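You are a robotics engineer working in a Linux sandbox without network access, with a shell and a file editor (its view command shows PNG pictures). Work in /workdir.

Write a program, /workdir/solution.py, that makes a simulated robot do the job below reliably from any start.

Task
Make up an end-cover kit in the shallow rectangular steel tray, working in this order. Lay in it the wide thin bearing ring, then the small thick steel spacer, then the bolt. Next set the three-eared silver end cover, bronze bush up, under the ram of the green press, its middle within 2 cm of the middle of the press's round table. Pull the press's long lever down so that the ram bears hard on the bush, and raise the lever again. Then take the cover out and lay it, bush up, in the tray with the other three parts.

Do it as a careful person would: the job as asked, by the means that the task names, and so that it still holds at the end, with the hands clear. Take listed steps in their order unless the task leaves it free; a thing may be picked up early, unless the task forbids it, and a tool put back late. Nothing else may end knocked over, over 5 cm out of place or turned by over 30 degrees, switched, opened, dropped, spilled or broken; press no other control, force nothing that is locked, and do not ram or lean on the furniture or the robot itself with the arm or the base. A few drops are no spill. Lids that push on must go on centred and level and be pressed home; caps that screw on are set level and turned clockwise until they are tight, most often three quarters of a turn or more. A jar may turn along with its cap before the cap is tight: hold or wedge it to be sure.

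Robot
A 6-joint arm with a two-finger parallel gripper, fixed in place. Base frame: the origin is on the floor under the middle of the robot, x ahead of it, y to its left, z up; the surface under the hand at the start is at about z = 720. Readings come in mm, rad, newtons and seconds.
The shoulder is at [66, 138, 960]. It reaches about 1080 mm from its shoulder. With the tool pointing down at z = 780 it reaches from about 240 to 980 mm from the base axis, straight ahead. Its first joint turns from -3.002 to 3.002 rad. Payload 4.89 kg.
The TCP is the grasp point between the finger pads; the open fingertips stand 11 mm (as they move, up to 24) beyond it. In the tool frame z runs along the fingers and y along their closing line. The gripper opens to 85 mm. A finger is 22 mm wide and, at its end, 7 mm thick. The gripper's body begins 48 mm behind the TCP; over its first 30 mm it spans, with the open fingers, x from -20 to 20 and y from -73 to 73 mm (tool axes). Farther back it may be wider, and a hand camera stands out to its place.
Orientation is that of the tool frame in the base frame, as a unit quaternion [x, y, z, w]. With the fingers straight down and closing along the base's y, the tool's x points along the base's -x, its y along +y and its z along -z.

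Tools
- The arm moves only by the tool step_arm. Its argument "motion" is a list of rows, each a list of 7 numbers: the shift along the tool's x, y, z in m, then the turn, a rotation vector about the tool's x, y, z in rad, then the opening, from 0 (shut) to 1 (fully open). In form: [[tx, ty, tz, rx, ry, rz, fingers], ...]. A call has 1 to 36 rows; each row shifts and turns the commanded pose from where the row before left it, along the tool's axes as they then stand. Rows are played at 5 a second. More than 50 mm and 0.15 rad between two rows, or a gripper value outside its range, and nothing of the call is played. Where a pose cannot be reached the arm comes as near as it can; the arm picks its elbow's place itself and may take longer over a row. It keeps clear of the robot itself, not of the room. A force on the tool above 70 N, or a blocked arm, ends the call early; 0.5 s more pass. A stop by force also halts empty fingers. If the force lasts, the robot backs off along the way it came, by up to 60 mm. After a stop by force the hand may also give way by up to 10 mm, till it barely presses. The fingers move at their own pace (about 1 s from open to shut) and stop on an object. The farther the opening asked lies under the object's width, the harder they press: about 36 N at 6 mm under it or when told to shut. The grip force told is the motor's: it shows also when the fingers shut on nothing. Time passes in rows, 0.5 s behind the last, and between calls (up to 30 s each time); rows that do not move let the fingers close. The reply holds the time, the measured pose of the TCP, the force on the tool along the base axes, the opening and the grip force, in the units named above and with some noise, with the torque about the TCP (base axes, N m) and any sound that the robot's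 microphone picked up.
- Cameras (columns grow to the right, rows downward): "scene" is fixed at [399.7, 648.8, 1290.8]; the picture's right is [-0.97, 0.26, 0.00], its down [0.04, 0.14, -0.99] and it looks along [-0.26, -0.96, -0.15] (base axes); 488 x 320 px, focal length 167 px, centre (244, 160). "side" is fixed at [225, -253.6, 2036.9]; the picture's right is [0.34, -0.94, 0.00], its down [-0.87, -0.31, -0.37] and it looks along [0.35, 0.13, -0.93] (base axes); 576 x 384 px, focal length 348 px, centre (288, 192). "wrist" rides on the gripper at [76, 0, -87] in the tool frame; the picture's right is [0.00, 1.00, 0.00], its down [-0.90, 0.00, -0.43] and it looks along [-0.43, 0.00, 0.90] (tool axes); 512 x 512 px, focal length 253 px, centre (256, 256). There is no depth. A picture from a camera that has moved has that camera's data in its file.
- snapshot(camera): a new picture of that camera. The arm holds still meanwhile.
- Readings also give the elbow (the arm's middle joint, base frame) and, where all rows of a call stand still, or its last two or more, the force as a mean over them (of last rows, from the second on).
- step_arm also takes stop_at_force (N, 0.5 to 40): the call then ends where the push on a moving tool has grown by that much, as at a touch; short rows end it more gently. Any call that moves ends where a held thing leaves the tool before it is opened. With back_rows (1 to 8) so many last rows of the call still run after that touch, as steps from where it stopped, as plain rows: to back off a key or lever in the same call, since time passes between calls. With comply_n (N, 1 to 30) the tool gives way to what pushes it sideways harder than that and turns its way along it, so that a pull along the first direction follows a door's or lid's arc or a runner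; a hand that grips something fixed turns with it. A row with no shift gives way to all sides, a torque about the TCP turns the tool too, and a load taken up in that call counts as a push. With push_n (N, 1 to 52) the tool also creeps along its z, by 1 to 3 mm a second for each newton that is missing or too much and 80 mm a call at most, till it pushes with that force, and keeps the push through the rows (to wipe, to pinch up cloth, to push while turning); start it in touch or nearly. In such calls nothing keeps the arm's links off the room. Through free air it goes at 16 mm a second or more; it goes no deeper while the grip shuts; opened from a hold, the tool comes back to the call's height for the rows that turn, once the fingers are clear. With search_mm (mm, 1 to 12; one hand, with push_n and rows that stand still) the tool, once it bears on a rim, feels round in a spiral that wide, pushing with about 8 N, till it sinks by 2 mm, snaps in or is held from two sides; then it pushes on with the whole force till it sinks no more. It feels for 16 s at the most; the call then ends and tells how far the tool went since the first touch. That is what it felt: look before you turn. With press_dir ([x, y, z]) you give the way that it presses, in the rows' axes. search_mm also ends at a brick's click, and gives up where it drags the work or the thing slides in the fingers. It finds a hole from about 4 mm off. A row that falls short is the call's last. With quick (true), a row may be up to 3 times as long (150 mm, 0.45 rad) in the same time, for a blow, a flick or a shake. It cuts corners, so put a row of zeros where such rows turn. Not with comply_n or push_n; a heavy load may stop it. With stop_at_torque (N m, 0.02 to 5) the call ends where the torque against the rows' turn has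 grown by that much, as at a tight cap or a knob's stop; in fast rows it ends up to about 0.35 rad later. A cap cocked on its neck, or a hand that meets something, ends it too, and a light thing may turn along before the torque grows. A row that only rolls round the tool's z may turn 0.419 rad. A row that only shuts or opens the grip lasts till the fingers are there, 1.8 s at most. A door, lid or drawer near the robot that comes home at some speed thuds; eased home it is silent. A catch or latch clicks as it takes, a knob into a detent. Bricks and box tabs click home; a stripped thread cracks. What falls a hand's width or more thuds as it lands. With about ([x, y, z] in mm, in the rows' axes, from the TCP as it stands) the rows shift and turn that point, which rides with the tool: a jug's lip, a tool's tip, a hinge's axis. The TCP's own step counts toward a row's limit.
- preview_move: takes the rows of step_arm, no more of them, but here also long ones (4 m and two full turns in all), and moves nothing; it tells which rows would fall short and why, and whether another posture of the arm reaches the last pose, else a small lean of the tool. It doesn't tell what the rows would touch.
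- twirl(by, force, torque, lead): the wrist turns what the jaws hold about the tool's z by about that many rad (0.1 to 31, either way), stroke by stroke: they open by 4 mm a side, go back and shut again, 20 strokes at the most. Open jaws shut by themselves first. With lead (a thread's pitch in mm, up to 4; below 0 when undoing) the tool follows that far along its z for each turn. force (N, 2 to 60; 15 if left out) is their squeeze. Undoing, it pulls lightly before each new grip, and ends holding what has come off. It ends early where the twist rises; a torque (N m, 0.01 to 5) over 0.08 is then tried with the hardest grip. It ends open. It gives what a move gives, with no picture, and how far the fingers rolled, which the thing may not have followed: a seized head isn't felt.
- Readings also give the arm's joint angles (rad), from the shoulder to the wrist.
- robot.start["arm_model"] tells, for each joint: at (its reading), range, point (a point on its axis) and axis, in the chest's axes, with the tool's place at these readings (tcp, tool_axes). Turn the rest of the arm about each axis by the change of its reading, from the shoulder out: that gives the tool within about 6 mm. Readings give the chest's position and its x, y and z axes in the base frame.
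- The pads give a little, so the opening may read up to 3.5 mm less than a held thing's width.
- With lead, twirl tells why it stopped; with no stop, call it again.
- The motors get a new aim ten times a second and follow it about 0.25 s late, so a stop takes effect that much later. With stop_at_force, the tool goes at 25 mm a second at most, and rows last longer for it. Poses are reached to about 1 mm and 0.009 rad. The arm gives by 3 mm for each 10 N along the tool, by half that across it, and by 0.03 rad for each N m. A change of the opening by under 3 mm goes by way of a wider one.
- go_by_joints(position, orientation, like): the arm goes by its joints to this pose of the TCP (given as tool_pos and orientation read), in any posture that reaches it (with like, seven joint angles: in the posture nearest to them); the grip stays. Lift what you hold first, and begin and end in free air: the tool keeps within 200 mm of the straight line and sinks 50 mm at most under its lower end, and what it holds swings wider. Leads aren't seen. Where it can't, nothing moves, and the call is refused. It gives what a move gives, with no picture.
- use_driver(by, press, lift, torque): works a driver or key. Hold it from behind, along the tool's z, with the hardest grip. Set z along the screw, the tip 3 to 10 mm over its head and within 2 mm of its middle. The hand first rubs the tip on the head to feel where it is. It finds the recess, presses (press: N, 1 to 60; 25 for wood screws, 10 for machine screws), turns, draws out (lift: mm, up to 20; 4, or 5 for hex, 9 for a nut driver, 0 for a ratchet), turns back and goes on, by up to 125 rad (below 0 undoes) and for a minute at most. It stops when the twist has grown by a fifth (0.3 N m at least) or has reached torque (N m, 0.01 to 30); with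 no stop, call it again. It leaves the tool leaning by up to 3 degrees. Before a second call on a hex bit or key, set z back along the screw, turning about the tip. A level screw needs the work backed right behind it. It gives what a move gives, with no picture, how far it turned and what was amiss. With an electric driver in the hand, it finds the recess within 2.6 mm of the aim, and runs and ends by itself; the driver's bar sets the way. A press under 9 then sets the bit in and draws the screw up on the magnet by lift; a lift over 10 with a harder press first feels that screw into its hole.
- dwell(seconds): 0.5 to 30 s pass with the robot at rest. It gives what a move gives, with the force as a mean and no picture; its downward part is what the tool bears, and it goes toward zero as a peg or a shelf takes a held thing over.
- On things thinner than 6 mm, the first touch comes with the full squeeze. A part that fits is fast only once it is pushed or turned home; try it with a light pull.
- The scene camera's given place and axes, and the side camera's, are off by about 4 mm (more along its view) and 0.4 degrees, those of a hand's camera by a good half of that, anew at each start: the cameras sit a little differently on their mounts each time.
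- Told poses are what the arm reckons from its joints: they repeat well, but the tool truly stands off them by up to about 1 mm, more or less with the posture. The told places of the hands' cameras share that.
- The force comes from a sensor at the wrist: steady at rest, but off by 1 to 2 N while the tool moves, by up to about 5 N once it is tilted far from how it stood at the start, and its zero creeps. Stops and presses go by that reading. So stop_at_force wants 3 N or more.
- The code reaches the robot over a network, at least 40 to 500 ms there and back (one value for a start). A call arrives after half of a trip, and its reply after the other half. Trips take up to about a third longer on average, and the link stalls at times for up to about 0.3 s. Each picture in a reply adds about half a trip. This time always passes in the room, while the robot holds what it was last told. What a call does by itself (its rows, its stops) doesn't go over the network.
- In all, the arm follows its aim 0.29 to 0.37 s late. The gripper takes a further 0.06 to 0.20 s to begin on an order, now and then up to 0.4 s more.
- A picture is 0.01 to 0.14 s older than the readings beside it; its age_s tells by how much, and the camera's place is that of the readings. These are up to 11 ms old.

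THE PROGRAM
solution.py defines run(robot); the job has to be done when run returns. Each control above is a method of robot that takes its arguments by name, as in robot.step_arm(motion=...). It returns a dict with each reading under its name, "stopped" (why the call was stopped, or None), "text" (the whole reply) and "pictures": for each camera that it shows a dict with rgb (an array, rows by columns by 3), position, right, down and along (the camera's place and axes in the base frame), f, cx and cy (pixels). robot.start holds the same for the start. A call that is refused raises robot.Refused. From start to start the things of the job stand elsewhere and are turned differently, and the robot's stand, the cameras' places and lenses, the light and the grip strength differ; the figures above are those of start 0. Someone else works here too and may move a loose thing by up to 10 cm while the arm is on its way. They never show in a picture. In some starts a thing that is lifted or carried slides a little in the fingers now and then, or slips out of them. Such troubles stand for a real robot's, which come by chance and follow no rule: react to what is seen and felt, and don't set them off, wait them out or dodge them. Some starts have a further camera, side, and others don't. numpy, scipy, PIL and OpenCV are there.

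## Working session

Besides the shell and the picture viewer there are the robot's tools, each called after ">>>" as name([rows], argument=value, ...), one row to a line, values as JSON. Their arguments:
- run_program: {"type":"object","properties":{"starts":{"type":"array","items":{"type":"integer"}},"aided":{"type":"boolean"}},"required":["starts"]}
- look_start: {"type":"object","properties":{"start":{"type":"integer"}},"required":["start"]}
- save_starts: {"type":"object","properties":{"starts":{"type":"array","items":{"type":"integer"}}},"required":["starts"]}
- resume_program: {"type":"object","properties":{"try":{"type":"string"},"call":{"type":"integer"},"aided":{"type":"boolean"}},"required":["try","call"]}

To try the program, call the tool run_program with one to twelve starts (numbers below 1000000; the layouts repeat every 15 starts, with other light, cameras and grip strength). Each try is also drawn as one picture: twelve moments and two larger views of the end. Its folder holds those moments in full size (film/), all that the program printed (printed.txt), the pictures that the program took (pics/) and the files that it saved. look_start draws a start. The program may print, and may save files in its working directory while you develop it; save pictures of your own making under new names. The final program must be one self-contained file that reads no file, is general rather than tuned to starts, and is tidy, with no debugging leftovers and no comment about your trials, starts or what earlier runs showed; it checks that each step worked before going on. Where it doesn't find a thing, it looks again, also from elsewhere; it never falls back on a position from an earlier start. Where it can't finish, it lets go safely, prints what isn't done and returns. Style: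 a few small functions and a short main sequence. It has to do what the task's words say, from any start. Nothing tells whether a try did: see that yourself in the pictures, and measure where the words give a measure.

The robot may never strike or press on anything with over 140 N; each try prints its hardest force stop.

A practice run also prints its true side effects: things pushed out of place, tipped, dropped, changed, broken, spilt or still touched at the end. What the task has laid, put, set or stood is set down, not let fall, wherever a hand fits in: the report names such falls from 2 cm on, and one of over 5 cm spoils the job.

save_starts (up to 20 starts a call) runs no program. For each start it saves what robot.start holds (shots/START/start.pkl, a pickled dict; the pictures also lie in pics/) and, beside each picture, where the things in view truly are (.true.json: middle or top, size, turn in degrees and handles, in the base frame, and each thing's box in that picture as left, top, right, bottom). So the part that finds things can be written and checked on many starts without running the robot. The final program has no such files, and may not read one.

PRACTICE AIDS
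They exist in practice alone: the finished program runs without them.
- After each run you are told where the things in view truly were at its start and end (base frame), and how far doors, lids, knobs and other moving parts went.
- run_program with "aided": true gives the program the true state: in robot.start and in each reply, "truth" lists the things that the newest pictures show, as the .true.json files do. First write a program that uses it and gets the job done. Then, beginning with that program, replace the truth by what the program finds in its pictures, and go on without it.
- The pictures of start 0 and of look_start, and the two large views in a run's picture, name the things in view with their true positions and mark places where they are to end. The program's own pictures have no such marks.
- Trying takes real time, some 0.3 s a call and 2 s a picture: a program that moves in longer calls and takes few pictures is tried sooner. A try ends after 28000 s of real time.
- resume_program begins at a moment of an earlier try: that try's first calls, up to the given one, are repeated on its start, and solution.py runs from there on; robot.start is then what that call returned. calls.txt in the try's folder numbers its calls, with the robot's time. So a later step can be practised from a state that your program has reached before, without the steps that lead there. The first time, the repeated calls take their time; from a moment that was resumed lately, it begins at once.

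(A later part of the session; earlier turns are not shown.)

```bash
cd /workdir/dev && wc -l head.py rest.py && cat head.py
```

```text
  360 head.py
  595 rest.py
  955 total
"""Makes up an end-cover kit: ring, spacer and bolt into the tray, then the cover through the press.

Things are found by matching their outlines in the hand camera's pictures, and every move is
checked against a ball model of the arm. Lengths are mm, angles degrees, joint angles rad.
"""
from collections import namedtuple

import cv2
import numpy as np
from scipy.spatial.transform import Rotation


class Trouble(Exception):
    """A step did not work."""


# ------------------------------------------------------------------ frames
def turn(axis, degrees):
    angle = np.radians(np.asarray(degrees, float))
    i, j = {"x": (1, 2), "y": (2, 0), "z": (0, 1)}[axis]
    frame = np.tile(np.eye(4), angle.shape + (1, 1))
    frame[..., i, i] = frame[..., j, j] = np.cos(angle)
    frame[..., j, i], frame[..., i, j] = np.sin(angle), -np.sin(angle)
    return frame


def shift(x=0.0, y=0.0, z=0.0):
    offset = np.stack(np.broadcast_arrays(x, y, z), -1)
    frame = np.tile(np.eye(4), offset.shape[:-1] + (1, 1))
    frame[..., :3, 3] = offset
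    return frame


def pointing(heading, tilt):
    """Axes whose z leans from straight down by tilt towards heading."""
    return turn("z", heading) @ turn("y", 180.0 - np.asarray(tilt))


def origin(frame):
    return frame[..., :3, 3]


def yaw_of(frame):
    return np.degrees(np.arctan2(frame[1, 0], frame[0, 0]))


def outward(frame, points):
    """Points given in a frame, in base coordinates."""
    return points @ np.swapaxes(frame[..., :3, :3], -1, -2) + frame[..., None, :3, 3]


def inward(frame, points):
    """Points given in base coordinates, in a frame."""
    return (points - origin(frame)) @ frame[:3, :3]


def apart(a, b):
    return np.linalg.norm((origin(a) - origin(b))[..., :2], axis=-1)


def grid(*axes):
    return [a.ravel() for a in np.meshgrid(*axes, indexing="ij")]


# ------------------------------------------------------------------ what the things look like
# A thing's frame lies under its middle, on what it stands on. A mark (x, y, z, cue, weight) is a
# point where a picture should show an edge (the cue is its normal's angle) or a colour; a weight
# below zero says that it should not. A block (x0, x1, y0, y1, z0, z1, rounding) is solid.
GREEN, BRONZE, BUSY = -1, -2, -3
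Shape = namedtuple("Shape", "marks blocks period radius sure")


def circle(radius, z, weight=1.0, colour=None):
    angles = np.arange(0, 360, 10 if radius > 20 else 15)
    return [(radius * np.cos(np.radians(a)), radius * np.sin(np.radians(a)), z, colour or a, weight / len(angles))
            for a in angles]


def line(x0, y0, x1, y1, z, weight=1.0, colour=None, count=12):
    normal = np.degrees(np.arctan2(y1 - y0, x1 - x0)) % 180 + 90
    return [(x, y, z, colour or normal, weight / count)
            for x, y in np.linspace((x0, y0), (x1, y1), 2 * count + 1)[1::2]]


def mirrored(marks):
    """The marks and their mirror images in the x axis."""
    return marks + [(x, -y, z, cue if cue < 0 else -cue % 180, weight) for x, y, z, cue, weight in marks]


def rectangle(x, y, z, weight=1.0, colour=None):
    return mirrored(line(12 - x, y, x - 12, y, z, weight, colour)
                    + line(x, 0, x, y - 12, z, 0.6 * weight, colour, 8) + line(-x, 0, -x, y - 12, z, 0.6 * weight, colour, 8))


def disc(radius, z0, z1, x=0, y=0):
    return (x, x, y, y, z0, z1, radius)


def cover_marks(bush_top):
    return (circle(35, 9) + circle(26.6, 20.5) + circle(15, bush_top) + circle(11.7, bush_top)
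            + circle(13.3, bush_top, 1.5, BRONZE))


PRESS, TRAY, RING, SPACER, BOLT, COVER = "press", "tray", "bearing ring", "spacer", "bolt", "end cover"
PROUD, FLUSH = 31.0, 20.5
SHAPES = {
    PRESS: Shape(circle(69, 40, 3) + line(-88, -65, -88, 65, 0) + line(-89, -65, -89, 65, 26)
                 + line(-80, -65, -80, 65, 27, 1, GREEN) + line(-20, 0, 90, 0, 260, 1, GREEN) + circle(45, 40, -1, GREEN)
                 + mirrored(line(-80, 75, 150, 75, 27, 1.5) + line(-15, 34, 95, 34, 260, 0.3)
                            + line(60, 55, 145, 55, 27, 0.5, GREEN)),
                 [(-90, 162, -76, 76, 0, 30, 0), disc(69, 0, 40), (85, 150, -25, 25, 0, 260, 0),
                  (-28, 105, -33, 33, 180, 260, 0), disc(20, 102, 114), (-13, 13, -13, 13, 114, 328, 0),
                  (15, 53, -76, -33, 180, 240, 0)], 360, 190, 0.35),
    TRAY: Shape(rectangle(84, 104, 22) + rectangle(83, 103, 22, 1, BUSY) + rectangle(89, 109, 22, -0.7, BUSY),
                [(-85, 85, 99, 105, 0, 25, 0), (-85, 85, -105, -99, 0, 25, 0),
                 (79, 85, -105, 105, 0, 25, 0), (-85, -79, -105, 105, 0, 25, 0)], 180, 135, 0.42),
    COVER: Shape(cover_marks(PROUD), [disc(51, 0, 10), disc(27, 0, 31)], 0, 51, 0.35),
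    RING: Shape(circle(34, 16) + circle(25.2, 16) + circle(13.3, 25, -2, BRONZE), [disc(34, 0, 16)], 0, 34, 0.37),
    SPACER: Shape(circle(21, 18) + circle(9, 18), [disc(21, 0, 18)], 0, 21, 0.43),
    BOLT: Shape(mirrored(line(-21, 4.5, 28, 4.5, 7, 0.45) + line(-21, 1, 28, 1, 7, 0.3) + line(-15, 9, 32, 9, 7, 1)
                         + line(-29, 9, -22, 9, 9, 0.45, count=3) + line(-29, 0, -29, 8, 12, 0.3, count=3)
                         + line(-22, 5, -22, 9, 10, 0.45, count=2) + line(-29, 2.5, 29, 2.5, 7, 0.8, BUSY)
                         + line(22, 2.5, 28, 2.5, 7, 0.65, BUSY, 3) + line(-15, 10, 32, 10, 7, -1, BUSY)
                         + line(33, 2.5, 42, 2.5, 7, -0.85, BUSY, 4) + line(-42, 2.5, -34, 2.5, 7, -0.6, BUSY, 4)
                         + line(33, 3, 45, 3, 7, -0.65, count=4) + line(-45, 3, -33, 3, 7, -0.65, count=4)),
                [(-22, 22, -2, 2, 0, 17, 8)], 360, 30, 0.33),
}
PARTS = (RING, SPACER, BOLT, COVER)
TUMBLES = {RING: (15, 30, 90), SPACER: (20, 40, 90), BOLT: (-25, 25), COVER: (12, 24, 36)}  # tilts after a fall
BENCH, PRESS_BASE, PRESS_TABLE, TRAY_FLOOR, TRAY_INSIDE = 720.0, 30.0, 40.0, 3.0, np.array([79.0, 99.0])
LEVER_PIVOT, LEVER_LEAN, HANDLE_RADIUS, HANDLE_WIDTH = shift(34, -60, 218), 24.8, 305.0, 26.0
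LEVER_BLOCKS = [disc(6, -35, 260), disc(14, 260, 350)]

# The bench that the press is bolted to, in the press's frame: its top, and the room to be left to
# the other equipment on and behind it.
BENCH_TOP = [(-490, 368, -436, 1300, -50, 0, 0)]
FITTINGS = [(-147, 3, 310, 430, 0, 30, 0), (-105, -5, 338, 402, 0, 200, 0), (-135, -60, 315, 335, 125, 148, 0),
            (50, 180, 368, 445, 0, 48, 56), (-185, 75, -390, -170, 0, 100, 0), (310, 360, -400, 150, 0, 80, 0),
            (205, 360, -430, -315, 0, 110, 0), (-265, -65, 490, 590, 0, 30, 0), (-200, 100, 630, 1300, 0, 110, 0),
            disc(18, 195, 340, 217, 382), (217, 400, 365, 470, 190, 250, 0), (230, 400, 620, 1300, 0, 600, 0),
            (390, 900, -900, 1300, 0, 1200, 0)]


def tipped(shape, tilt):
    """The shape of a part that leans on something or stands on its rim, and the part's frame in that shape's."""
    radius, thickness = shape.radius, shape.blocks[0][5]
    pose = shift(z=radius * abs(np.sin(np.radians(tilt)))) @ turn("y", tilt)
    marks = np.array(shape.marks)
    normals = np.radians(marks[:, 3])
    marks[:, :3] = outward(pose, marks[:, :3])
    marks[:, 3] = np.where(normals < 0, marks[:, 3], np.degrees(np.arctan(np.tan(normals) * pose[0, 0])) % 180)
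    if tilt == 90:
        arc = [(x, radius * np.sin(a), radius * (1 + np.cos(a)), 0, 0.1)
               for a in np.radians(np.arange(5, 60, 7)) for x in (0, thickness)]
        stripes = [(x, y, z, 90, 0.02) for _, y, z, *_ in arc[::2] for x in (5, thickness - 5)]
        marks = np.array(mirrored(arc + stripes + line(1, radius, thickness - 1, radius, radius, 0.7, count=6)
                                  + line(0, radius + 6, 0, radius + 20, radius, -0.4, count=4)
                                  + line(thickness, radius + 6, thickness, radius + 20, radius, -0.4, count=4)))
    marks[:, 2] = 3 * np.round(marks[:, 2] / 3)
    return shape._replace(marks=marks, period=360), pose


def gaps(points, frame, blocks):
    """Distance of each point from the nearest of a thing's blocks."""
    x, y, z = np.ascontiguousarray(np.moveaxis(inward(frame, points), -1, 0), np.float32)
    nearest = np.inf
    for x0, x1, y0, y1, z0, z1, rounding in np.asarray(blocks, np.float32):
        level = np.sqrt((x - x.clip(x0, x1)) ** 2 + (y - y.clip(y0, y1)) ** 2) - rounding
        nearest = np.minimum(nearest, np.maximum(level, 0) ** 2 + (z - z.clip(z0, z1)) ** 2)
    return np.sqrt(nearest)


def nearest_gaps(points, solids):
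    return np.min([gaps(points, frame, blocks) for frame, blocks in solids], 0)


# ------------------------------------------------------------------ the arm's shape and reach
SHOULDER = np.array([60.0, 0.0, 960.0])
UPPER_ARM, FOREARM, WRIST_SIDE, WRIST_LINK, HAND_LENGTH = 425.0, 392.0, 134.0, 100.0, 242.0
JOINT_LOW = np.array([-2.85, -1.55, 0.25, -1.05, 0.35, -2.9])
JOINT_HIGH = np.array([2.85, 1.85, 2.76, 4.65, 2.35, 2.9])
CAMERA = shift(76.0, 0.0, -87.0) @ turn("y", -25.5)
STAND = (np.eye(4), [(-200, 178, -225, 150, 0, 797, 0), disc(115, 797, 1100, *SHOULDER[:2]),
                     disc(40, 797, 1500, -83, -170), disc(95, 1470, 1650, -39, -142)])
FULLY_OPEN = 85.0

# A ball (x, y, z, radius, margin) covers a piece of a link, and wants its margin free around it.
UPPER_BALLS = np.array([(0, 0, -100, 62, 10), (0, 0, 0, 62, 10)] + [(0, 138, z, 62, 10) for z in (0, 100, 200, 300)])
FORE_BALLS = np.array([(0, 138, 0, 75, 10), (0, 7, 0, 65, 10), (0, 7, 90, 50, 10)]
                      + [(0, 7, z, 44, 10) for z in (160, 220, 280, 340)] + [(0, y, FOREARM, 48, 10) for y in (-8, 55)])
WRIST_BALLS = np.array([(-12, 0, 0, 48, 10), (45, 0, 0, 45, 10)])
BODY_BALLS = np.array([(0, 0, -255, 50, 10), (0, 0, -205, 44, 8), (0, 0, -165, 42, 6), (0, 0, -125, 42, 5),
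                       (52, 0, -116, 12, 4)]
                      + [ball for s in (-1, 1) for ball in ((81, 10 * s, -100, 20, 4), (-41, 6 * s, -95, 16, 3),
                                                            (-41, 6 * s, -108, 16, 3), (9 * s, 0, -59, 13, 3),
                                                            (0, 18 * s, -72, 21, 3))])


def finger_tip(opening):
    """How far the fingertips stand beyond the TCP."""
    return np.sqrt(57.15**2 - (opening / 2 - 4.8) ** 2) - 32.3


def hand_balls(opening):
    half, tip = opening / 2, finger_tip(opening)
    quarter = [(7, half + 3.5, tip - 4, 4, 2), (5, half + 6.5, tip - 13, 6.5, 2), (5, half + 6.5, tip - 26, 7, 2),
               (8, half + 9, tip - 43, 11, 3), (3, half + 20, tip - 48, 12, 3), (0, 45 + half / 4, -72, 19, 4)]
    fingers = [(sx * x, sy * y, z, r, m) for x, y, z, r, m in quarter for sx in (-1, 1) for sy in (-1, 1)]
    return np.vstack([BODY_BALLS, fingers])


def joints_for(tool):
    """Joint angles (elbow up, wrist not flipped) for tool frames."""
    x, z = tool[..., :3, 0], tool[..., :3, 2]
    wrist = origin(tool) - HAND_LENGTH * z - SHOULDER
    radius = np.maximum(np.hypot(wrist[..., 0], wrist[..., 1]), WRIST_SIDE)
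    q1 = np.arctan2(wrist[..., 1], wrist[..., 0]) - np.arcsin(WRIST_SIDE / radius)
    ahead = np.stack([np.cos(q1), np.sin(q1), 0 * q1], -1)
    left = np.cross((0, 0, 1), ahead)
    link = np.cross(z, left)
    link /= np.linalg.norm(link, axis=-1, keepdims=True) + 1e-9
    end = wrist - WRIST_LINK * link
    out, up = (end * ahead).sum(-1), end[..., 2]
    q3 = np.arccos(np.clip((out**2 + up**2 - UPPER_ARM**2 - FOREARM**2) / (2 * UPPER_ARM * FOREARM), -1, 1))
    q2 = np.arctan2(out, up) - np.arctan2(FOREARM * np.sin(q3), UPPER_ARM + FOREARM * np.cos(q3))
    q4 = q2 + q3 + np.arctan2(link[..., 2], (link * ahead).sum(-1))
    q5 = np.arccos(np.clip((z * left).sum(-1), -1, 1))
    q6 = np.arctan2(-(x * np.cross(z, link)).sum(-1), -(x * link).sum(-1))
    return np.stack([q1, q2, q3, q4, q5, q6], -1)


def links_for(q):
    """Frames of the upper arm, the forearm, the wrist and the tool."""
    q1, q2, q3, q4, q5, q6 = np.moveaxis(np.degrees(q), -1, 0)
    upper = shift(*SHOULDER) @ turn("z", q1) @ turn("y", q2)
    fore = upper @ shift(z=UPPER_ARM) @ turn("y", q3)
    wrist = fore @ shift(0.0, WRIST_SIDE, FOREARM) @ turn("y", -q4)
    tool = wrist @ shift(WRIST_LINK) @ turn("x", 90.0 - q5) @ pointing(0.0, 0.0) @ turn("z", q6) @ shift(z=HAND_LENGTH)
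    return upper, fore, wrist, tool


def clearance(q, hand, solids, slack=0.0):
    """The tightest gap around the arm, in units of its margin: 1 or more is safe."""
    groups = (UPPER_BALLS, FORE_BALLS, WRIST_BALLS, hand)
    upper, fore, wrist, tool = (outward(frame, balls[:, :3]) for frame, balls in zip(links_for(q), groups))
    points, balls = np.concatenate([fore, wrist, tool], -2), np.vstack(groups[1:])
    gap = np.minimum(nearest_gaps(points, solids), points[..., 2] - BENCH + 10 * (balls[:, 3] < 8))
    room = ((gap - balls[:, 3] - np.asarray(slack)[..., None]) / balls[:, 4]).min(-1)
    bulky = hand[:, 3] > 15
    own = np.linalg.norm(tool[..., bulky, None, :] - np.concatenate([upper, fore], -2)[..., None, :, :], axis=-1)
    own = (own - hand[bulky, 3, None] - np.vstack(groups[:2])[:, 3]).min((-1, -2)) / 10
    return np.min([room, own, 1 + 20 * np.minimum(q - JOINT_LOW, JOINT_HIGH - q).min(-1)], 0)


def route(start, goal, hand, solids, toll, rng):
    """Tool frames along the cheapest clear way found; toll(points) is the cost of a millimetre."""
    ends = np.array([start, goal])
    along = np.linspace(0, 3, 46)
    blend = np.maximum(0, 1 - abs(along[:, None] - np.arange(4)))
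    slack = np.minimum(12.0, 40 * np.minimum(along, 3 - along))
    need = min(1.0, clearance(joints_for(ends), hand, solids).min() - 0.1)
    for scatter in (0.5, 1, 2, 3, 4, 5):
        size = scatter * np.linspace(0, 1, 250)[:, None, None] * np.array([0, 1, 1, 0])[:, None]
        noise = size * (rng.normal(size=(250, 1, 9)) + 0.6 * rng.normal(size=(250, 4, 9)))
        ways = links_for(blend @ (np.linspace(*joints_for(ends), 4) + 0.1 * noise[..., :6]))[-1]
        ways[..., :3, 3] = blend @ (np.linspace(*origin(ends), 4) + (150, 150, 60) * noise[..., 6:] / 1.5)
        q = joints_for(ways)
        strides = np.linalg.norm(np.diff(origin(ways), axis=1), axis=-1)
        swings = np.linalg.norm(np.diff(q, axis=1), axis=-1)
        cost = (strides * toll(origin(ways)[:, 1:]) + 30 * swings).sum(-1)
        for k in np.argsort(cost):
            if swings[k].max() < 0.3 and clearance(q[k], hand, solids, slack).min() >= need:
                rows = np.cumsum(np.maximum(strides[k] / 25, swings[k] / 0.12)).astype(int)
                return [*ways[k, 1:-1][np.diff(rows) > 0], goal]
    raise Trouble("there is no clear way")


# ------------------------------------------------------------------ finding things in pictures
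class View:
    """A picture of the hand camera, turned into edge and colour cues, with the hand blanked out."""

    def __init__(self, picture, camera_error, hand_points, hand_radii):
        self.frame = np.eye(4)
        self.frame[:3] = np.column_stack([picture[k] for k in ("right", "down", "along", "position")])
        self.frame = self.frame @ shift(*camera_error)
        self.focal, self.centre = picture["f"], (picture["cx"] - 0.5, picture["cy"] - 0.5)
        self.free = np.ones(picture["rgb"].shape[:2], np.float32)
        for u, v, depth, radius in zip(*self.project(hand_points), hand_radii):
            if depth > radius + 10:
                cv2.circle(self.free, (int(u), int(v)), int((radius + 4) * self.focal / depth), 0, -1)
        rgb = cv2.GaussianBlur(picture["rgb"].astype(np.float32), (0, 0), 0.9)
        rgb *= 100 / np.maximum(np.median(rgb[self.free > 0], 0), 1)
        r, g, b = np.moveaxis(rgb, -1, 0)
        grey = (r + g + b) / 3
        squares = sum((cv2.Sobel(c, -1, 1, 0) + 1j * cv2.Sobel(c, -1, 0, 1)) ** 2 for c in (grey, (r - g) / 2))
        strength = abs(squares)
        grain = 12 * np.median(strength[self.free > 0]) + 10
        edges = 1.35 * squares / (strength + grain + cv2.GaussianBlur(strength, (0, 0), 4))
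        self.layers = [self.free, edges.real.copy(), edges.imag.copy(),
                       np.clip((g - np.maximum(r, b)) / (grey + 10) * 8 - 0.4, 0, 1),
                       np.clip((np.minimum(r, g) - b) / (grey + 10) * 5 - 0.4, 0, 1),
                       cv2.GaussianBlur(strength / (strength + grain + 1500), (0, 0), 1.0)]

    def project(self, points):
        x, y, depth = np.moveaxis(inward(self.frame, points), -1, 0)
        scale = self.focal / np.maximum(depth, 1.0)
        return (self.centre[0] + x * scale).astype(np.float32), (self.centre[1] + y * scale).astype(np.float32), depth

    def cues_on(self, plane):
        """For a level grid of points: is it seen, its edge (at twice the normal's angle), its other cues."""
        u, v, depth = self.project(plane)
        u[depth < 20] = -9
        seen, real, imag, *others = (cv2.remap(layer, u, v, cv2.INTER_LINEAR) for layer in self.layers)
        du, dv = (along_x + 1j * along_y for along_x, along_y in (np.gradient(u), np.gradient(v)))
        strength = np.hypot(real, imag)
        edge = (strength + real) * du**2 + 2 * imag * du * dv + (strength - real) * dv**2
        edge *= strength / (abs(edge) + 1e-12)
        return np.array([np.ones_like(seen), edge.real, edge.imag, *others]) * seen


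def match(marks, views, near, radius, step, yaws):
    """For a level grid of places around near: the places, how well the marks fit there, and at which yaw."""
    marks = np.array(marks)
    inner, rim = int(radius / step), int(np.hypot(marks[:, 0], marks[:, 1]).max() / step) + 2
    axis = step * np.arange(-inner - rim, inner + rim + 1)
    plane = np.stack(np.broadcast_arrays(axis[:, None], axis, 0.0), -1) + near
    maps = {}
    for z in set(marks[:, 2]):
        seen, *layers = sum(view.cues_on(plane + (0, 0, z)) for view in views)
        maps[z] = dict(zip(("real", "imag", GREEN, BRONZE, BUSY), layers / np.maximum(seen, min(len(views), 1.5))))
    size = 2 * inner + 1
    best, best_yaw = np.full((size, size), -9.0), np.zeros((size, size))
    for yaw in yaws:
        fit = np.zeros((size, size), np.float32)
        cells = np.round(outward(turn("z", yaw), marks[:, :3])[:, :2] / step).astype(int) + rim
        for (i, j), (z, cue, weight) in zip(cells, marks[:, 2:].tolist()):
            twice = 2 * np.radians(cue + yaw)
            for layer, share in [(cue, 1)] if cue < 0 else [("real", np.cos(twice)), ("imag", np.sin(twice))]:
                cv2.scaleAdd(maps[z][layer][i:i + size, j:j + size], weight * share, fit, fit)
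        best_yaw[fit > best], best = yaw, np.maximum(best, fit)
    places = plane[rim:-rim, rim:-rim].reshape(-1, 3)
    return places, best.ravel() / marks[:, 4].clip(0).sum(), best_yaw.ravel()


def find(shape, views, near, radius, allowed):
    """The frame where a shape fits best within radius of near, and how well (up to 1)."""
    step = max(1.0, min(np.linalg.norm(origin(view.frame) - near) / view.focal for view in views))
    yaw_step = min(10.0, np.degrees(2 * step / shape.radius))
    places, fits, yaws = match(shape.marks, views, near, radius, step, np.arange(0, shape.period or 1, yaw_step))
    fits[~allowed(places)] = -1
    k = fits.argmax()
    if fits[k] == -1:
        return shift(*near), -1
    around = yaws[k] + np.linspace(-yaw_step, yaw_step, 9) if shape.period else [0.0]
    places, fits, yaws = match(shape.marks, views, places[k], 2 * step, step / 2, around)
    k = fits.argmax()
    return shift(*places[k]) @ turn("z", yaws[k]), fits[k]


# ------------------------------------------------------------------ the robot at its bench
```

```bash
cd /workdir/dev && cat rest.py
```

```text
Hold = namedtuple("Hold", "name width tool")  # a part, its width between the pads, the tool's frame in the part's


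class Cell:
    """Moves the robot and keeps what is known about the bench."""

    def __init__(self, robot):
        self.robot, self.reading = robot, robot.start
        self.tool, self.opening, self.hold = self.measured(), FULLY_OPEN, None
        self.at, self.shapes, self.set_down, self.fallen = {}, dict(SHAPES), set(), set()
        self.camera_error, self.rng = np.zeros(3), np.random.default_rng(0)
        self.overview = [self.view_of(robot.start)]

    def measured(self):
        tool = shift(*self.reading["tool_pos"])
        tool[:3, :3] = Rotation.from_quat(self.reading["orientation"]).as_matrix()
        return tool

    @property
    def width(self):
        return min(self.reading["gripper_width"], FULLY_OPEN)

    def hand(self):
        """Balls that cover the hand and what it holds."""
        if not self.hold:
            return hand_balls(self.width)
        rim = [mark[:2] + (9,) for mark in circle(SHAPES[self.hold.name].radius - 9, 0)[::3]]
        load = inward(self.hold.tool, np.array(rim + [(0, 0, 20)]))
        return np.vstack([hand_balls(self.width), [(*point, 11, 4) for point in load]])

    def lever(self, angle):
        return self.at[PRESS] @ LEVER_PIVOT @ turn("y", LEVER_LEAN - np.asarray(angle))

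    def solids(self, *without):
        solids = [STAND] + [(frame, SHAPES[name].blocks) for name, frame in self.at.items() if name not in without]
        if PRESS in self.at and PRESS not in without:
            solids += [(self.at[PRESS], FITTINGS), (self.lever(0), LEVER_BLOCKS)]
        return solids

    def rows(self, frames, step):
        rows = []
        for last, frame in zip([self.tool, *frames], frames):
            change = np.linalg.inv(last) @ frame
            way, spin = origin(change), Rotation.from_matrix(change[:3, :3]).as_rotvec()
            count = int(max(1, np.ceil(np.linalg.norm(way) / step), np.ceil(np.linalg.norm(spin) / 0.14)))
            for k in range(count):
                ahead = Rotation.from_rotvec(-spin * k / count).apply(way / count / 1000)
                rows.append([*ahead.tolist(), *(spin / count).tolist(), self.opening / FULLY_OPEN])
        return rows

    def play(self, frames, step=45.0, **guard):
        """Moves through the tool frames; tells whether it got to the end."""
        rows = self.rows(frames, step)
        for first in range(0, len(rows), 36):
            try:
                self.reading = self.robot.step_arm(motion=rows[first:first + 36], **guard)
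            except self.robot.Refused as refusal:
                self.tool = self.measured()
                raise Trouble(f"a move was refused ({refusal})") from None
            if self.hold and self.width < 0.7 * self.hold.width - 3:
                self.let_go()
            if self.reading["stopped"] or "out of reach" in self.reading["text"]:
                self.tool = self.measured()
                return False
        self.tool = frames[-1]
        return True

    def let_go(self):
        """Notes that the part is no longer held; it is taken to lie under the hand."""
        part = self.measured() @ np.linalg.inv(self.hold.tool)
        self.at[self.hold.name] = shift(*origin(part)[:2], BENCH) @ turn("z", yaw_of(part))
        self.fallen.add(self.hold.name)
        self.hold = None

    def fingers(self, opening):
        self.opening = float(min(opening, FULLY_OPEN))
        self.play([self.tool])
        return self.width

    def back_out(self, frames, step=10.0):
        """Goes back along the frames, from wherever it is among them, to the first."""
        for _ in range(3):
            nearest = np.linalg.norm(origin(np.array(frames)) - origin(self.tool), axis=-1).argmin()
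            if self.play(frames[max(nearest - 1, 0)::-1], step):
                return

    def toll(self, points):
        """A part is carried low and not over the equipment, so that it comes to no harm if it slips."""
        if not self.hold:
            return 1.0
        beside = nearest_gaps(points * (1, 1, 0) + (0, 0, BENCH), self.solids(TRAY))
        inside = gaps(points * (1, 1, 0) + (0, 0, BENCH), self.at[PRESS], [(-420, 300, -370, 1200, 0, 0, 0)])
        return 1 + (points[..., 2] - BENCH) / 60 + np.clip(90 - beside, 0, 90) / 12 + inside / 12

    def travel(self, goal):
        """Goes through free air, and brings the commanded pose in line with the measured one."""
        frames = [self.tool, *route(self.tool, goal, self.hand(), self.solids(), self.toll, self.rng)]
        hold, arrived = self.hold, self.play(frames[1:])
        if hold is not self.hold:
            raise Trouble(f"the {hold.name} slipped out of the fingers")
        if not arrived:
            self.back_out(frames, 45.0)
            raise Trouble("the arm was stopped on its way")
        error = np.linalg.inv(self.tool) @ self.measured()
        if Rotation.from_matrix(error[:3, :3]).magnitude() > 0.012:
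            self.tool = self.measured()
        elif np.linalg.norm(origin(error)) > 1.3:
            self.tool = self.tool @ shift(*origin(error))

    def view_of(self, reply):
        balls = self.hand()
        return View(reply["pictures"]["wrist"], self.camera_error, outward(self.measured(), balls[:, :3]), balls[:, 3])

    def snapshot(self):
        return self.view_of(self.robot.snapshot(camera="wrist"))

    def look_at(self, target, distance, unlike=()):
        """A view of a point from about that far, steep and unhindered, and unlike the given views."""
        far, heading, slant, roll = grid((1, 1.2, 1.5), np.arange(0, 360, 20), (8, 20, 32, 44, 52), (0, 90, 180, 270))
        eyes = shift(*target) @ pointing(heading, slant) @ shift(z=-far * distance) @ turn("z", roll) @ turn("y", -7)
        tools = eyes @ np.linalg.inv(CAMERA)
        q = joints_for(tools)
        patch = target + np.array(circle(18, 5)[::6] + circle(42, 5)[::4])[:, None, :3]
        sight = patch + np.linspace(0.1, 0.9, 24)[:, None, None, None] * (origin(eyes)[::4] - patch)
        hidden = (nearest_gaps(sight, self.solids(*PARTS, TRAY)).min(0) < 6).mean(0).repeat(4)
        cost = slant / 25 + 3 * far + 10 * hidden + 0.4 * np.linalg.norm(q - joints_for(self.tool), axis=-1)
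        for view in unlike:
            cost += 1.5 * eyes[:, :3, 1] @ view.frame[:3, 1] + 6 * np.maximum(eyes[:, :3, 2] @ view.frame[:3, 2], 0.8)
        high_enough = origin(tools)[:, 2] > BENCH + (60 if PRESS in self.at else 590)
        cost[~high_enough | (clearance(q, hand_balls(FULLY_OPEN), self.solids(), 15.0) < 1)] = np.inf
        for _ in range(3):
            if np.isfinite(cost.min()):
                try:
                    self.travel(tools[cost.argmin()])
                    return self.snapshot()
                except Trouble as trouble:
                    print(f"Looking from elsewhere, as {trouble}.")
                    cost[np.linalg.norm(q - q[cost.argmin()], axis=-1) < 1] = np.inf
        raise Trouble("there is no place to look from")


# ------------------------------------------------------------------ looking for things
def in_tray(cell, frame):
    return TRAY in cell.at and (abs(inward(cell.at[TRAY], origin(frame))[:2]) < TRAY_INSIDE).all()


def in_press(cell, frame):
    return origin(frame)[2] > BENCH + PRESS_TABLE / 2 and apart(frame, cell.at[PRESS]) < 100


def on_its_rim(frame):
    return frame[2, 2] < 0.1


def restings(cell, name, near, radius):
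    """The ways that a thing may rest around near: its shape, its frame in that shape's, and the level."""
    shape, levels = cell.shapes[name], [0]
    if name in cell.fallen:
        levels += [17, PRESS_BASE, PRESS_TABLE]
    elif name in PARTS and apart(shift(*near), cell.at[PRESS]) < radius + 100:
        levels += [PRESS_BASE, PRESS_TABLE]
    tilts = TUMBLES[name] if name in cell.fallen else ()
    return [(shape, np.eye(4), level) for level in levels] + [(*tipped(shape, tilt), 0) for tilt in tilts]


def spot(cell, name, views, near, radius, shun=()):
    """Where a thing shows best in the views, on a free place around near, and how well."""
    def allowed(places):
        free = np.linalg.norm(places[:, :2], axis=-1) < 1200
        for place in shun:
            free &= np.linalg.norm((places - origin(place))[:, :2], axis=-1) > 40
        if name != PRESS:
            solids = cell.solids(name, *PARTS if name == TRAY else ())
            free &= nearest_gaps(places, solids + [(cell.at[PRESS], BENCH_TOP)]) < 2
            free &= nearest_gaps(places + (0, 0, 8), solids) > (18 if on_its_rim(pose) else 3)
        return free

    found = []
    for shape, pose, level in restings(cell, name, near, radius):
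        frame, fit = find(shape, views, np.array([*near[:2], BENCH + level]), radius, allowed)
        found.append((frame @ pose, fit * (1.15 if on_its_rim(pose) else 1 if pose[2, 2] == 1 else 0.95)))
    frame, fit = max(found, key=lambda result: result[1])
    if name in cell.at and SHAPES[name].period == 180 and frame[:2, 0] @ cell.at[name][:2, 0] < 0:
        frame = frame @ turn("z", 180)
    on_tray_floor = name in PARTS and in_tray(cell, frame) and origin(frame)[2] == BENCH
    return shift(z=TRAY_FLOOR * on_tray_floor) @ frame, fit


def survey(cell, lap):
    """New views of the whole bench, from other places on each lap."""
    if PRESS not in cell.at:
        headings = np.array([(0, -50), (50, 100), (-100, 0)][lap % 3]) + 9 * lap
        targets, distance = outward(turn("z", headings), np.array([(650.0, 0, BENCH)]))[:, 0], 800
    else:
        middles = np.array([(-280, -170, 0), (-280, 130, 0), (-280, 430, 0), (80, 210, 0)])
        targets, distance = outward(cell.at[PRESS], middles + (40 * lap, -50 * lap, 0)), 400 - 40 * lap
    return [cell.look_at(target, distance, cell.overview[-1:] * bool(lap)) for target in targets]


def guesses(cell, name):
    """Places worth a close look, with the fit to ask for there: where the thing was last, then what
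    ever new surveys suggest."""
    if name in cell.at:
        yield cell.at[name], SHAPES[name].sure * (0.85 if name in cell.fallen else 1)
    for lap in range(4):
        if lap or name in cell.at:
            cell.overview = survey(cell, lap)
        middle = (0, 0, BENCH) if name == PRESS else outward(cell.at[PRESS], np.array([(-60.0, 100, 0)]))[0]
        tried = []
        for _ in range(3):
            frame, fit = spot(cell, name, cell.overview, middle, 1200 if name == PRESS else 560, tried)
            if fit < SHAPES[name].sure / 2:
                break
            tried.append(frame)
            yield frame, SHAPES[name].sure * (1 - 0.07 * lap)


def locate(cell, name, looks=1):
    """Finds a thing, and makes sure of it in the middle of that many close views."""
    distance = 170 + 1.3 * SHAPES[name].radius if PRESS in cell.at else 720
    looks = 2 if name in cell.fallen else looks
    for guess, needed in guesses(cell, name):
        views = []
        while len(views) < looks + 2:
            views.append(cell.look_at(origin(guess) + (0, 0, 15), distance, views))
            frame, fit = spot(cell, name, views[-looks:], origin(guess), 130)
            as_expected = name in cell.set_down and apart(frame, cell.at[name]) < 6
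            if fit >= needed * (0.7 if as_expected else 1) and apart(frame, guess) < 30 and len(views) >= looks:
                cell.at[name] = frame
                return frame
            if fit >= 0.7 * needed:
                guess = frame
            elif len(views) > looks:
                break
    raise Trouble(f"the {name} was not found")


def calibrate(cell):
    """Works out how the camera really sits, from four views of the cover."""
    for _ in range(3):
        middle = origin(locate(cell, COVER))
        views, lhs, rhs = [], [], []
        for _ in range(4):
            view = cell.look_at(middle + (0, 0, FLUSH), 210, views)
            views.append(view)
            seen = origin(spot(cell, COVER, [view], middle, 15)[0]) + (0, 0, FLUSH)
            ray = (seen - origin(view.frame)) / np.linalg.norm(seen - origin(view.frame))
            across = np.eye(3) - np.outer(ray, ray)
            lhs.append(across @ np.hstack([np.eye(3), -view.frame[:3, :2]]))
            rhs.append(across @ (seen - middle - (0, 0, FLUSH)))
        lhs, rhs = np.vstack(lhs), np.concatenate(rhs)
        fix = np.linalg.solve(lhs.T @ lhs + np.diag([0, 0, 0.5, 0.03, 0.03]), lhs.T @ rhs)
        if abs(lhs @ fix - rhs).max() < 2.5:
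            cell.camera_error = cell.camera_error + (fix[3], fix[4], 0)
            return


def take_stock(cell):
    locate(cell, PRESS)
    cell.overview = survey(cell, 0)
    calibrate(cell)
    locate(cell, PRESS, looks=3)
    for name in (TRAY, BOLT, SPACER, RING):
        locate(cell, name)


# ------------------------------------------------------------------ planning a transfer
# A grip has a width, and a frame in the part's that lies level with the pads' lowest corner. The
# first of a part's grips is the usual one; the others are for when it lies close to something.
Grip = namedtuple("Grip", "width frame")
GRIPS = {RING: [Grip(68, shift(z=2.5)), Grip(11, shift(0, 28.3, 2.5))],
         SPACER: [Grip(42, shift(z=2.5))],
         BOLT: [Grip(10, shift(z=2.0)), Grip(58, shift(z=2.0) @ turn("z", 90)), Grip(58, shift(0, 5, 2.0) @ turn("z", 90))],
         COVER: [Grip(53, shift(z=10.0))]}
TILTS, HEADINGS, PRESS_HEADINGS = np.arange(-40, 51, 10), np.arange(0, 360, 15), np.arange(-40, 41, 10)
ROOMY, TIGHT = (22, 0.0), (12, -2.5)  # how much wider than the part the fingers open, and the slack


def tool_for(grip, tilt):
    """The tool's frame in the part's."""
    lean = np.radians(tilt)
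    rise = 11 * abs(np.sin(lean)) + 10 * np.cos(lean)
    return grip.frame @ shift(z=rise) @ pointing(0.0, tilt) @ shift(z=10 - finger_tip(grip.width))


def way_in(cell, frame):
    """The shifts, from outside to none, by which the hand comes to a part at this frame."""
    if in_press(cell, frame):
        steps = np.array([(-165, 0, 15), (-80, 0, 12), (-40, 0, 12), (0, 0, 12), (0, 0, 0)])
        return shift(*(steps @ cell.at[PRESS][:3, :3].T).T)
    return shift(z=np.array([55, 35, 14, 0]))


def spine(name, frames):
    """Points along the middle of a part at these frames, and how far the part stands out from them."""
    x0, x1, _, half, _, _, rounding = SHAPES[name].blocks[0]
    return outward(frames, np.array([(x0, 0, 5), (0, 0, 5), (x1, 0, 5)])), rounding + half


def rate(cell, name, frames, tools, opening, slack=0.0, free=3.0):
    """How good it is to hold a part at frames[place, heading] with each of the tool frames: 0 where
    it is unsafe, else more than 1. free is the room that the part itself has there."""
    hand, solids = hand_balls(min(opening, FULLY_OPEN)), cell.solids(name)
    poses = frames[:, :, None] @ tools
    q = joints_for(way_in(cell, frames[0, 0])[:, None, None, None] @ poses)
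    room = np.minimum(free, 3.0)[..., None] * ((q > JOINT_LOW) & (q < JOINT_HIGH)).all((0, -1))
    for posture in q[::-1]:
        good = room >= 1
        room[good] = np.minimum(room[good], clearance(posture[good], hand, solids, slack))
    awkward = 0.6 * np.arccos(-poses[..., 2, 2]) + 0.3 * abs(q[-1, ..., 4] - np.pi / 2) + 0.08 * abs(q[-1, ..., 5])
    return np.where(room < 1, 0, room + 1.5 - awkward)


def spread(frame, xs, ys, headings=HEADINGS):
    """Frames [place, heading] on a grid in the given frame."""
    return frame @ shift(*grid(xs, ys))[:, None] @ turn("z", headings)


def tray_places(cell, name, tools, width):
    """Places in the tray, rated also by the room that they leave for the cover."""
    spans = [np.linspace(-half, half, int(half / 3) + 1) for half in TRAY_INSIDE - spine(name, np.eye(4))[1] - 8]
    places = spread(cell.at[TRAY] @ shift(z=TRAY_FLOOR), *spans)
    points, thickness = spine(name, places)
    free = (nearest_gaps(points, cell.solids(name)).min(-1) - thickness) / 4
    if name != COVER and COVER not in cell.set_down:
        grip = GRIPS[COVER][0]
        last, rating = tray_places(cell, COVER, tool_for(grip, TILTS), grip.width)
        gap = np.linalg.norm(points[..., None, :2] - origin(last)[:, 0, :2], axis=-1).min(-2) - thickness
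        left = np.minimum((gap - SHAPES[COVER].radius) / 4, rating.max((1, 2)) - 1).max(-1)
        free = np.minimum(free, np.maximum(left, 1))
    return places, rate(cell, name, places, tools, width + 12, free=free)


def press_places(cell, name, tools, width):
    places = spread(cell.at[PRESS] @ shift(z=PRESS_TABLE), [-2], [0], PRESS_HEADINGS)
    return places, rate(cell, name, places, tools, width + 12)


def bench_places(cell, name, tools, width):
    places = spread(cell.at[PRESS], np.arange(-380, -180, 45), np.arange(-130, 320, 55))
    free = (nearest_gaps(origin(places), cell.solids(name)) - SHAPES[name].radius) / 25
    nearness = 1 - apart(places[:, :1, None], cell.tool) / 4000
    return places, rate(cell, name, places, tools, width + 22, free=free) * nearness


def grips_in_reach(cell, name):
    """The ways to take a part, best first: its frames, their ratings, tool frames, width and opening."""
    frame = cell.at[name]
    picks = spread(frame, [0], [0], (0, 180) if SHAPES[name].period else HEADINGS)
    if in_press(cell, frame):
        picks = spread(frame, [0], [0], yaw_of(cell.at[PRESS]) - yaw_of(frame) + PRESS_HEADINGS)
    if on_its_rim(frame):
        picks = np.hstack([picks, picks @ shift(z=SHAPES[name].blocks[0][5]) @ turn("x", 180)])
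    for spare, slack in (ROOMY, TIGHT):
        for grip in GRIPS[name]:
            tools = tool_for(grip, TILTS)
            taking = rate(cell, name, picks, tools, grip.width + spare, slack)[0]
            if taking.any():
                yield picks[0], taking, tools, grip.width, grip.width + spare


def plan_transfer(cell, name, destination):
    """How to hold a part, how far to open for it, and the frames to take it from and to set it at: that
    is a free place on the bench if no one grip serves both where it lies and where it is to go."""
    for picks, taking, tools, width, opening in grips_in_reach(cell, name):
        places, setting = destination(cell, name, tools, width)
        both = np.minimum(taking.max(0), setting)
        if both.max() < max(1, min(taking.max(), setting.max(), 3.5) - 1):
            onward = setting.max((0, 1)) if setting.any() else 1.0
            places, setting = bench_places(cell, name, tools, width)
            later = np.minimum(setting, onward).max((1, 2), keepdims=True)
            both = np.minimum(np.minimum(taking.max(0), setting), later)
        if both.max() >= 1:
            place, heading, tilt = np.unravel_index((both + 0.1 * setting).argmax(), both.shape)
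            return Hold(name, width, tools[tilt]), opening, picks[taking[:, tilt].argmax()], places[place, heading]
    raise Trouble(f"there is no safe way to move the {name}")


# ------------------------------------------------------------------ taking and setting down
def feel_down(cell, way, beyond):
    """Follows the way in gently, and that far beyond it; tells how far from its end the hand stopped."""
    if cell.play(way[1:-1], 5, stop_at_force=7):
        cell.play([shift(z=-beyond) @ way[-1]], 1.5, stop_at_force=4.5)
    return np.linalg.norm(origin(cell.measured()) - origin(way[-1]))


def pick_up(cell, hold, opening, frame):
    name, way = hold.name, way_in(cell, frame) @ frame @ hold.tool
    cell.fingers(opening)
    cell.travel(way[0])
    try:
        if not in_press(cell, frame):
            cell.play(way[1:2], 5, stop_at_force=7)
            seen, fit = spot(cell, name, [cell.snapshot()], origin(frame), 30)
            if fit < 0.6 * SHAPES[name].sure or apart(seen, frame) > 12:
                raise Trouble(f"the {name} is no longer where it was")
        if feel_down(cell, way, 0) > 8:
            raise Trouble(f"the fingers met something on the way to the {name}")
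        if not -7 < cell.fingers(0) - hold.width < 5:
            cell.fingers(opening)
            raise Trouble(f"the {name} was not between the fingers")
        cell.hold = hold
        cell.set_down.discard(name)
        del cell.at[name]
    finally:
        cell.back_out(way)
    if not cell.hold:
        raise Trouble(f"the {name} slipped out of the fingers")


def set_down(cell, frame, tolerance=14):
    hold, way = cell.hold, way_in(cell, frame) @ frame @ cell.hold.tool
    cell.travel(way[0])
    try:
        short = feel_down(cell, way, 6)
        if not cell.hold:
            raise Trouble(f"the {hold.name} slipped out of the fingers")
        if short > tolerance:
            raise Trouble(f"the {hold.name} met something on the way down")
        cell.at[hold.name], cell.hold = frame, None
        cell.set_down.add(hold.name)
        cell.fallen.discard(hold.name)
        cell.fingers(hold.width + 12)
    finally:
        cell.back_out(way)


def free_hand(cell):
    """Sets down on the bench whatever the hand still holds."""
    for _ in range(3):
        if cell.hold:
            places, rating = bench_places(cell, cell.hold.name, cell.hold.tool[None], cell.hold.width)
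            try:
                set_down(cell, places[np.unravel_index(rating.argmax(), rating.shape)[:2]], 40)
            except Trouble as trouble:
                print(f"While freeing the hand: {trouble}.")
    if cell.hold:
        raise Trouble(f"the {cell.hold.name} could not be set down")


def bring(cell, name, destination, arrived):
    """Moves a part until it has been set down, and is seen, where it is to be."""
    for _ in range(10):
        if arrived(cell, name):
            return
        try:
            hold, opening, source, target = plan_transfer(cell, name, destination)
            pick_up(cell, hold, opening, source)
            set_down(cell, target)
        except Trouble as trouble:
            print(f"Trying again: {trouble}.")
            free_hand(cell)
    raise Trouble(f"the {name} could not be brought to its place")


def lies_in_tray(cell, name):
    """Looks at the tray, at what has been laid in it, and at the part."""
    laid = {part: np.linalg.inv(cell.at[TRAY]) @ cell.at[part] for part in PARTS if in_tray(cell, cell.at[part])}
    tray = locate(cell, TRAY)
    cell.at.update({part: tray @ frame for part, frame in laid.items()})
    frame = locate(cell, name)
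    points, thickness = spine(name, frame)
    clear = nearest_gaps(points, cell.solids(name)).min() > thickness - 6
    return name in cell.set_down and in_tray(cell, frame) and clear


def stands_under_ram(cell, name):
    frame = locate(cell, name)
    return name in cell.set_down and in_press(cell, frame) and apart(frame, cell.at[PRESS]) < 9


def lay_in_tray(cell, *names):
    for name in names:
        bring(cell, name, tray_places, lies_in_tray)


# ------------------------------------------------------------------ the lever
FREE_TRAVEL, BUSH_MET, BUSH_HOME, LEVER_END = 68.0, 95.0, 105.0, 114.5  # angles of the lever
HARD_PUSH, HARDEST_PUSH = 46.0, 60.0
LOOSE_GRIP = HANDLE_WIDTH + 8


def round_handle(cell, angle, opening, heading, swing, tilt, flip):
    """Tool frames with the fingers round the handle from the side, the one that pulls close to it. The
    hand starts out turned by swing, for a longer reach."""
    lever = cell.lever(angle)
    z = (cell.at[PRESS] @ pointing(heading + swing * np.clip(1 - angle / FREE_TRAVEL, 0, 1), tilt))[..., :3, 2]
    y = np.cross(z, lever[..., :3, 2]) * np.asarray(flip)[..., None]
    y /= np.linalg.norm(y, axis=-1, keepdims=True)
    tool = np.tile(np.eye(4), y.shape[:-1] + (1, 1))
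    tool[..., :3, :] = np.stack(np.broadcast_arrays(np.cross(y, z), y, z, origin(lever @ shift(z=HANDLE_RADIUS))), -1)
    return tool @ shift(0, flip * (opening - LOOSE_GRIP) / 2, 22 - finger_tip(opening))


def plan_stroke(cell):
    """The hand's frame as a function of the lever's angle and the opening: clear over the whole stroke,
    and with the pad as square to the load as can be."""
    ways = grid(np.arange(-80, -39, 5), (0, 15, 30), np.arange(40, 91, 10), (-1, 1))
    hand, solids = hand_balls(FULLY_OPEN), cell.solids()
    room = [clearance(joints_for(round_handle(cell, 0, LOOSE_GRIP, *ways) @ shift(z=-90)), hand, solids)]
    for angle in range(-3, 126, 8):
        for opening in (LOOSE_GRIP, FULLY_OPEN)[:2 if angle > 0 else 1]:
            q = joints_for(round_handle(cell, angle, opening, *ways))
            room += [clearance(q, hand_balls(opening), solids[:-1] + [(cell.lever(angle), LEVER_BLOCKS[:1])]),
                     clearance(q, BODY_BALLS, [(cell.lever(angle), LEVER_BLOCKS)])]
    room = np.min(room, 0)
    square = abs(round_handle(cell, BUSH_HOME, FULLY_OPEN, *ways)[:, :3, 1] @ cell.lever(BUSH_HOME)[:3, 0])
    k = np.argmax(np.minimum(room, 2.5) + 8 * square - ways[1] / 100 - 9 * (room < 1))
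    if room[k] < 1:
        raise Trouble("the lever is out of reach")
    return lambda angle, opening=LOOSE_GRIP: round_handle(cell, angle, opening, *(way[k] for way in ways))


def handle_is_there(cell):
    width = cell.fingers(HANDLE_WIDTH - 10)
    cell.fingers(FULLY_OPEN)
    return abs(width - HANDLE_WIDTH) < 7


def pull_down(cell, hand_at):
    """Pulls until the ram bears hard; tells how far the lever went and whether it pressed the bush home.
    The fingers stay against their open stop, where the handle cannot force them."""
    aim, angle, push, met = FREE_TRAVEL, 0.0, 0.0, False
    moving = cell.play(hand_at(np.linspace(0, aim, 25), FULLY_OPEN), 20)
    while moving and max(angle, aim - 8) < LEVER_END and push < (HARD_PUSH if angle > BUSH_HOME else HARDEST_PUSH):
        aim += np.clip((HARD_PUSH + 8 - push) / 13, 0.5, 3.0)
        moving = cell.play([hand_at(aim, FULLY_OPEN)], 5)
        angle, push = lever_angle(cell, hand_at), cell.lever(aim)[:3, 0] @ cell.reading["force"]
        met |= push > 14 and angle < BUSH_MET
    if met and angle > BUSH_HOME:
        cell.shapes[COVER] = SHAPES[COVER]._replace(marks=cover_marks(FLUSH))
    return cell.shapes[COVER] is not SHAPES[COVER] and push >= HARD_PUSH and BUSH_HOME < angle < LEVER_END


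def lever_angle(cell, hand_at):
    """The lever's angle while the open hand bears on its handle."""
    angles = np.arange(0, 125, 0.25)
    off = np.linalg.norm(origin(hand_at(angles, FULLY_OPEN)) - origin(cell.measured()), axis=-1)
    return angles[off.argmin()] - np.degrees((cell.width - FULLY_OPEN + LOOSE_GRIP - HANDLE_WIDTH) / 2 / HANDLE_RADIUS)


def raise_lever(cell, hand_at):
    cell.play([hand_at(lever_angle(cell, hand_at))], 10)
    cell.fingers(LOOSE_GRIP)
    cell.back_out(hand_at(np.arange(2, 131, 3)), 20)
    cell.play(hand_at(np.arange(1.5, -3.5, -0.5)), 5, stop_at_force=6)
    cell.play([hand_at(0)], 10)
    if not handle_is_there(cell):
        raise Trouble("the lever did not come up with the hand")


def work_lever(cell):
    """One stroke down and up; tells whether it pressed the bush."""
    hand_at = plan_stroke(cell)
    cell.fingers(FULLY_OPEN)
    cell.travel(hand_at(0) @ shift(z=-90))
    try:
        if not (cell.play([hand_at(0)], 5, stop_at_force=8) and handle_is_there(cell)):
            return False
        pressed = pull_down(cell, hand_at)
        raise_lever(cell, hand_at)
        return pressed
    finally:
        cell.play([cell.tool @ shift(z=-90)], 20)


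def press_bush(cell):
    for _ in range(3):
        bring(cell, COVER, press_places, stands_under_ram)
        if work_lever(cell):
            return
        print("Trying again: the ram was not felt to push the bush home.")
        locate(cell, PRESS, looks=3)
    raise Trouble("the bush could not be pressed")


# ------------------------------------------------------------------ the job
STEPS = [("find the things", take_stock),
         ("lay the ring in the tray", lay_in_tray, RING),
         ("lay the spacer in the tray", lay_in_tray, SPACER),
         ("lay the bolt in the tray", lay_in_tray, BOLT),
         ("press the cover's bush and raise the lever", press_bush),
         ("lay the cover in the tray", lay_in_tray, COVER),
         ("see that the kit is complete", lay_in_tray, RING, SPACER, BOLT)]


def run(robot):
    cell = Cell(robot)
    for done, (_, step, *parts) in enumerate(STEPS):
        try:
            step(cell, *parts)
        except Trouble as trouble:
            print(f"Stopped, as {trouble}. Not done: {'; '.join(what for what, *_ in STEPS[done:])}.")
            return
    print("The kit is made up.")
```

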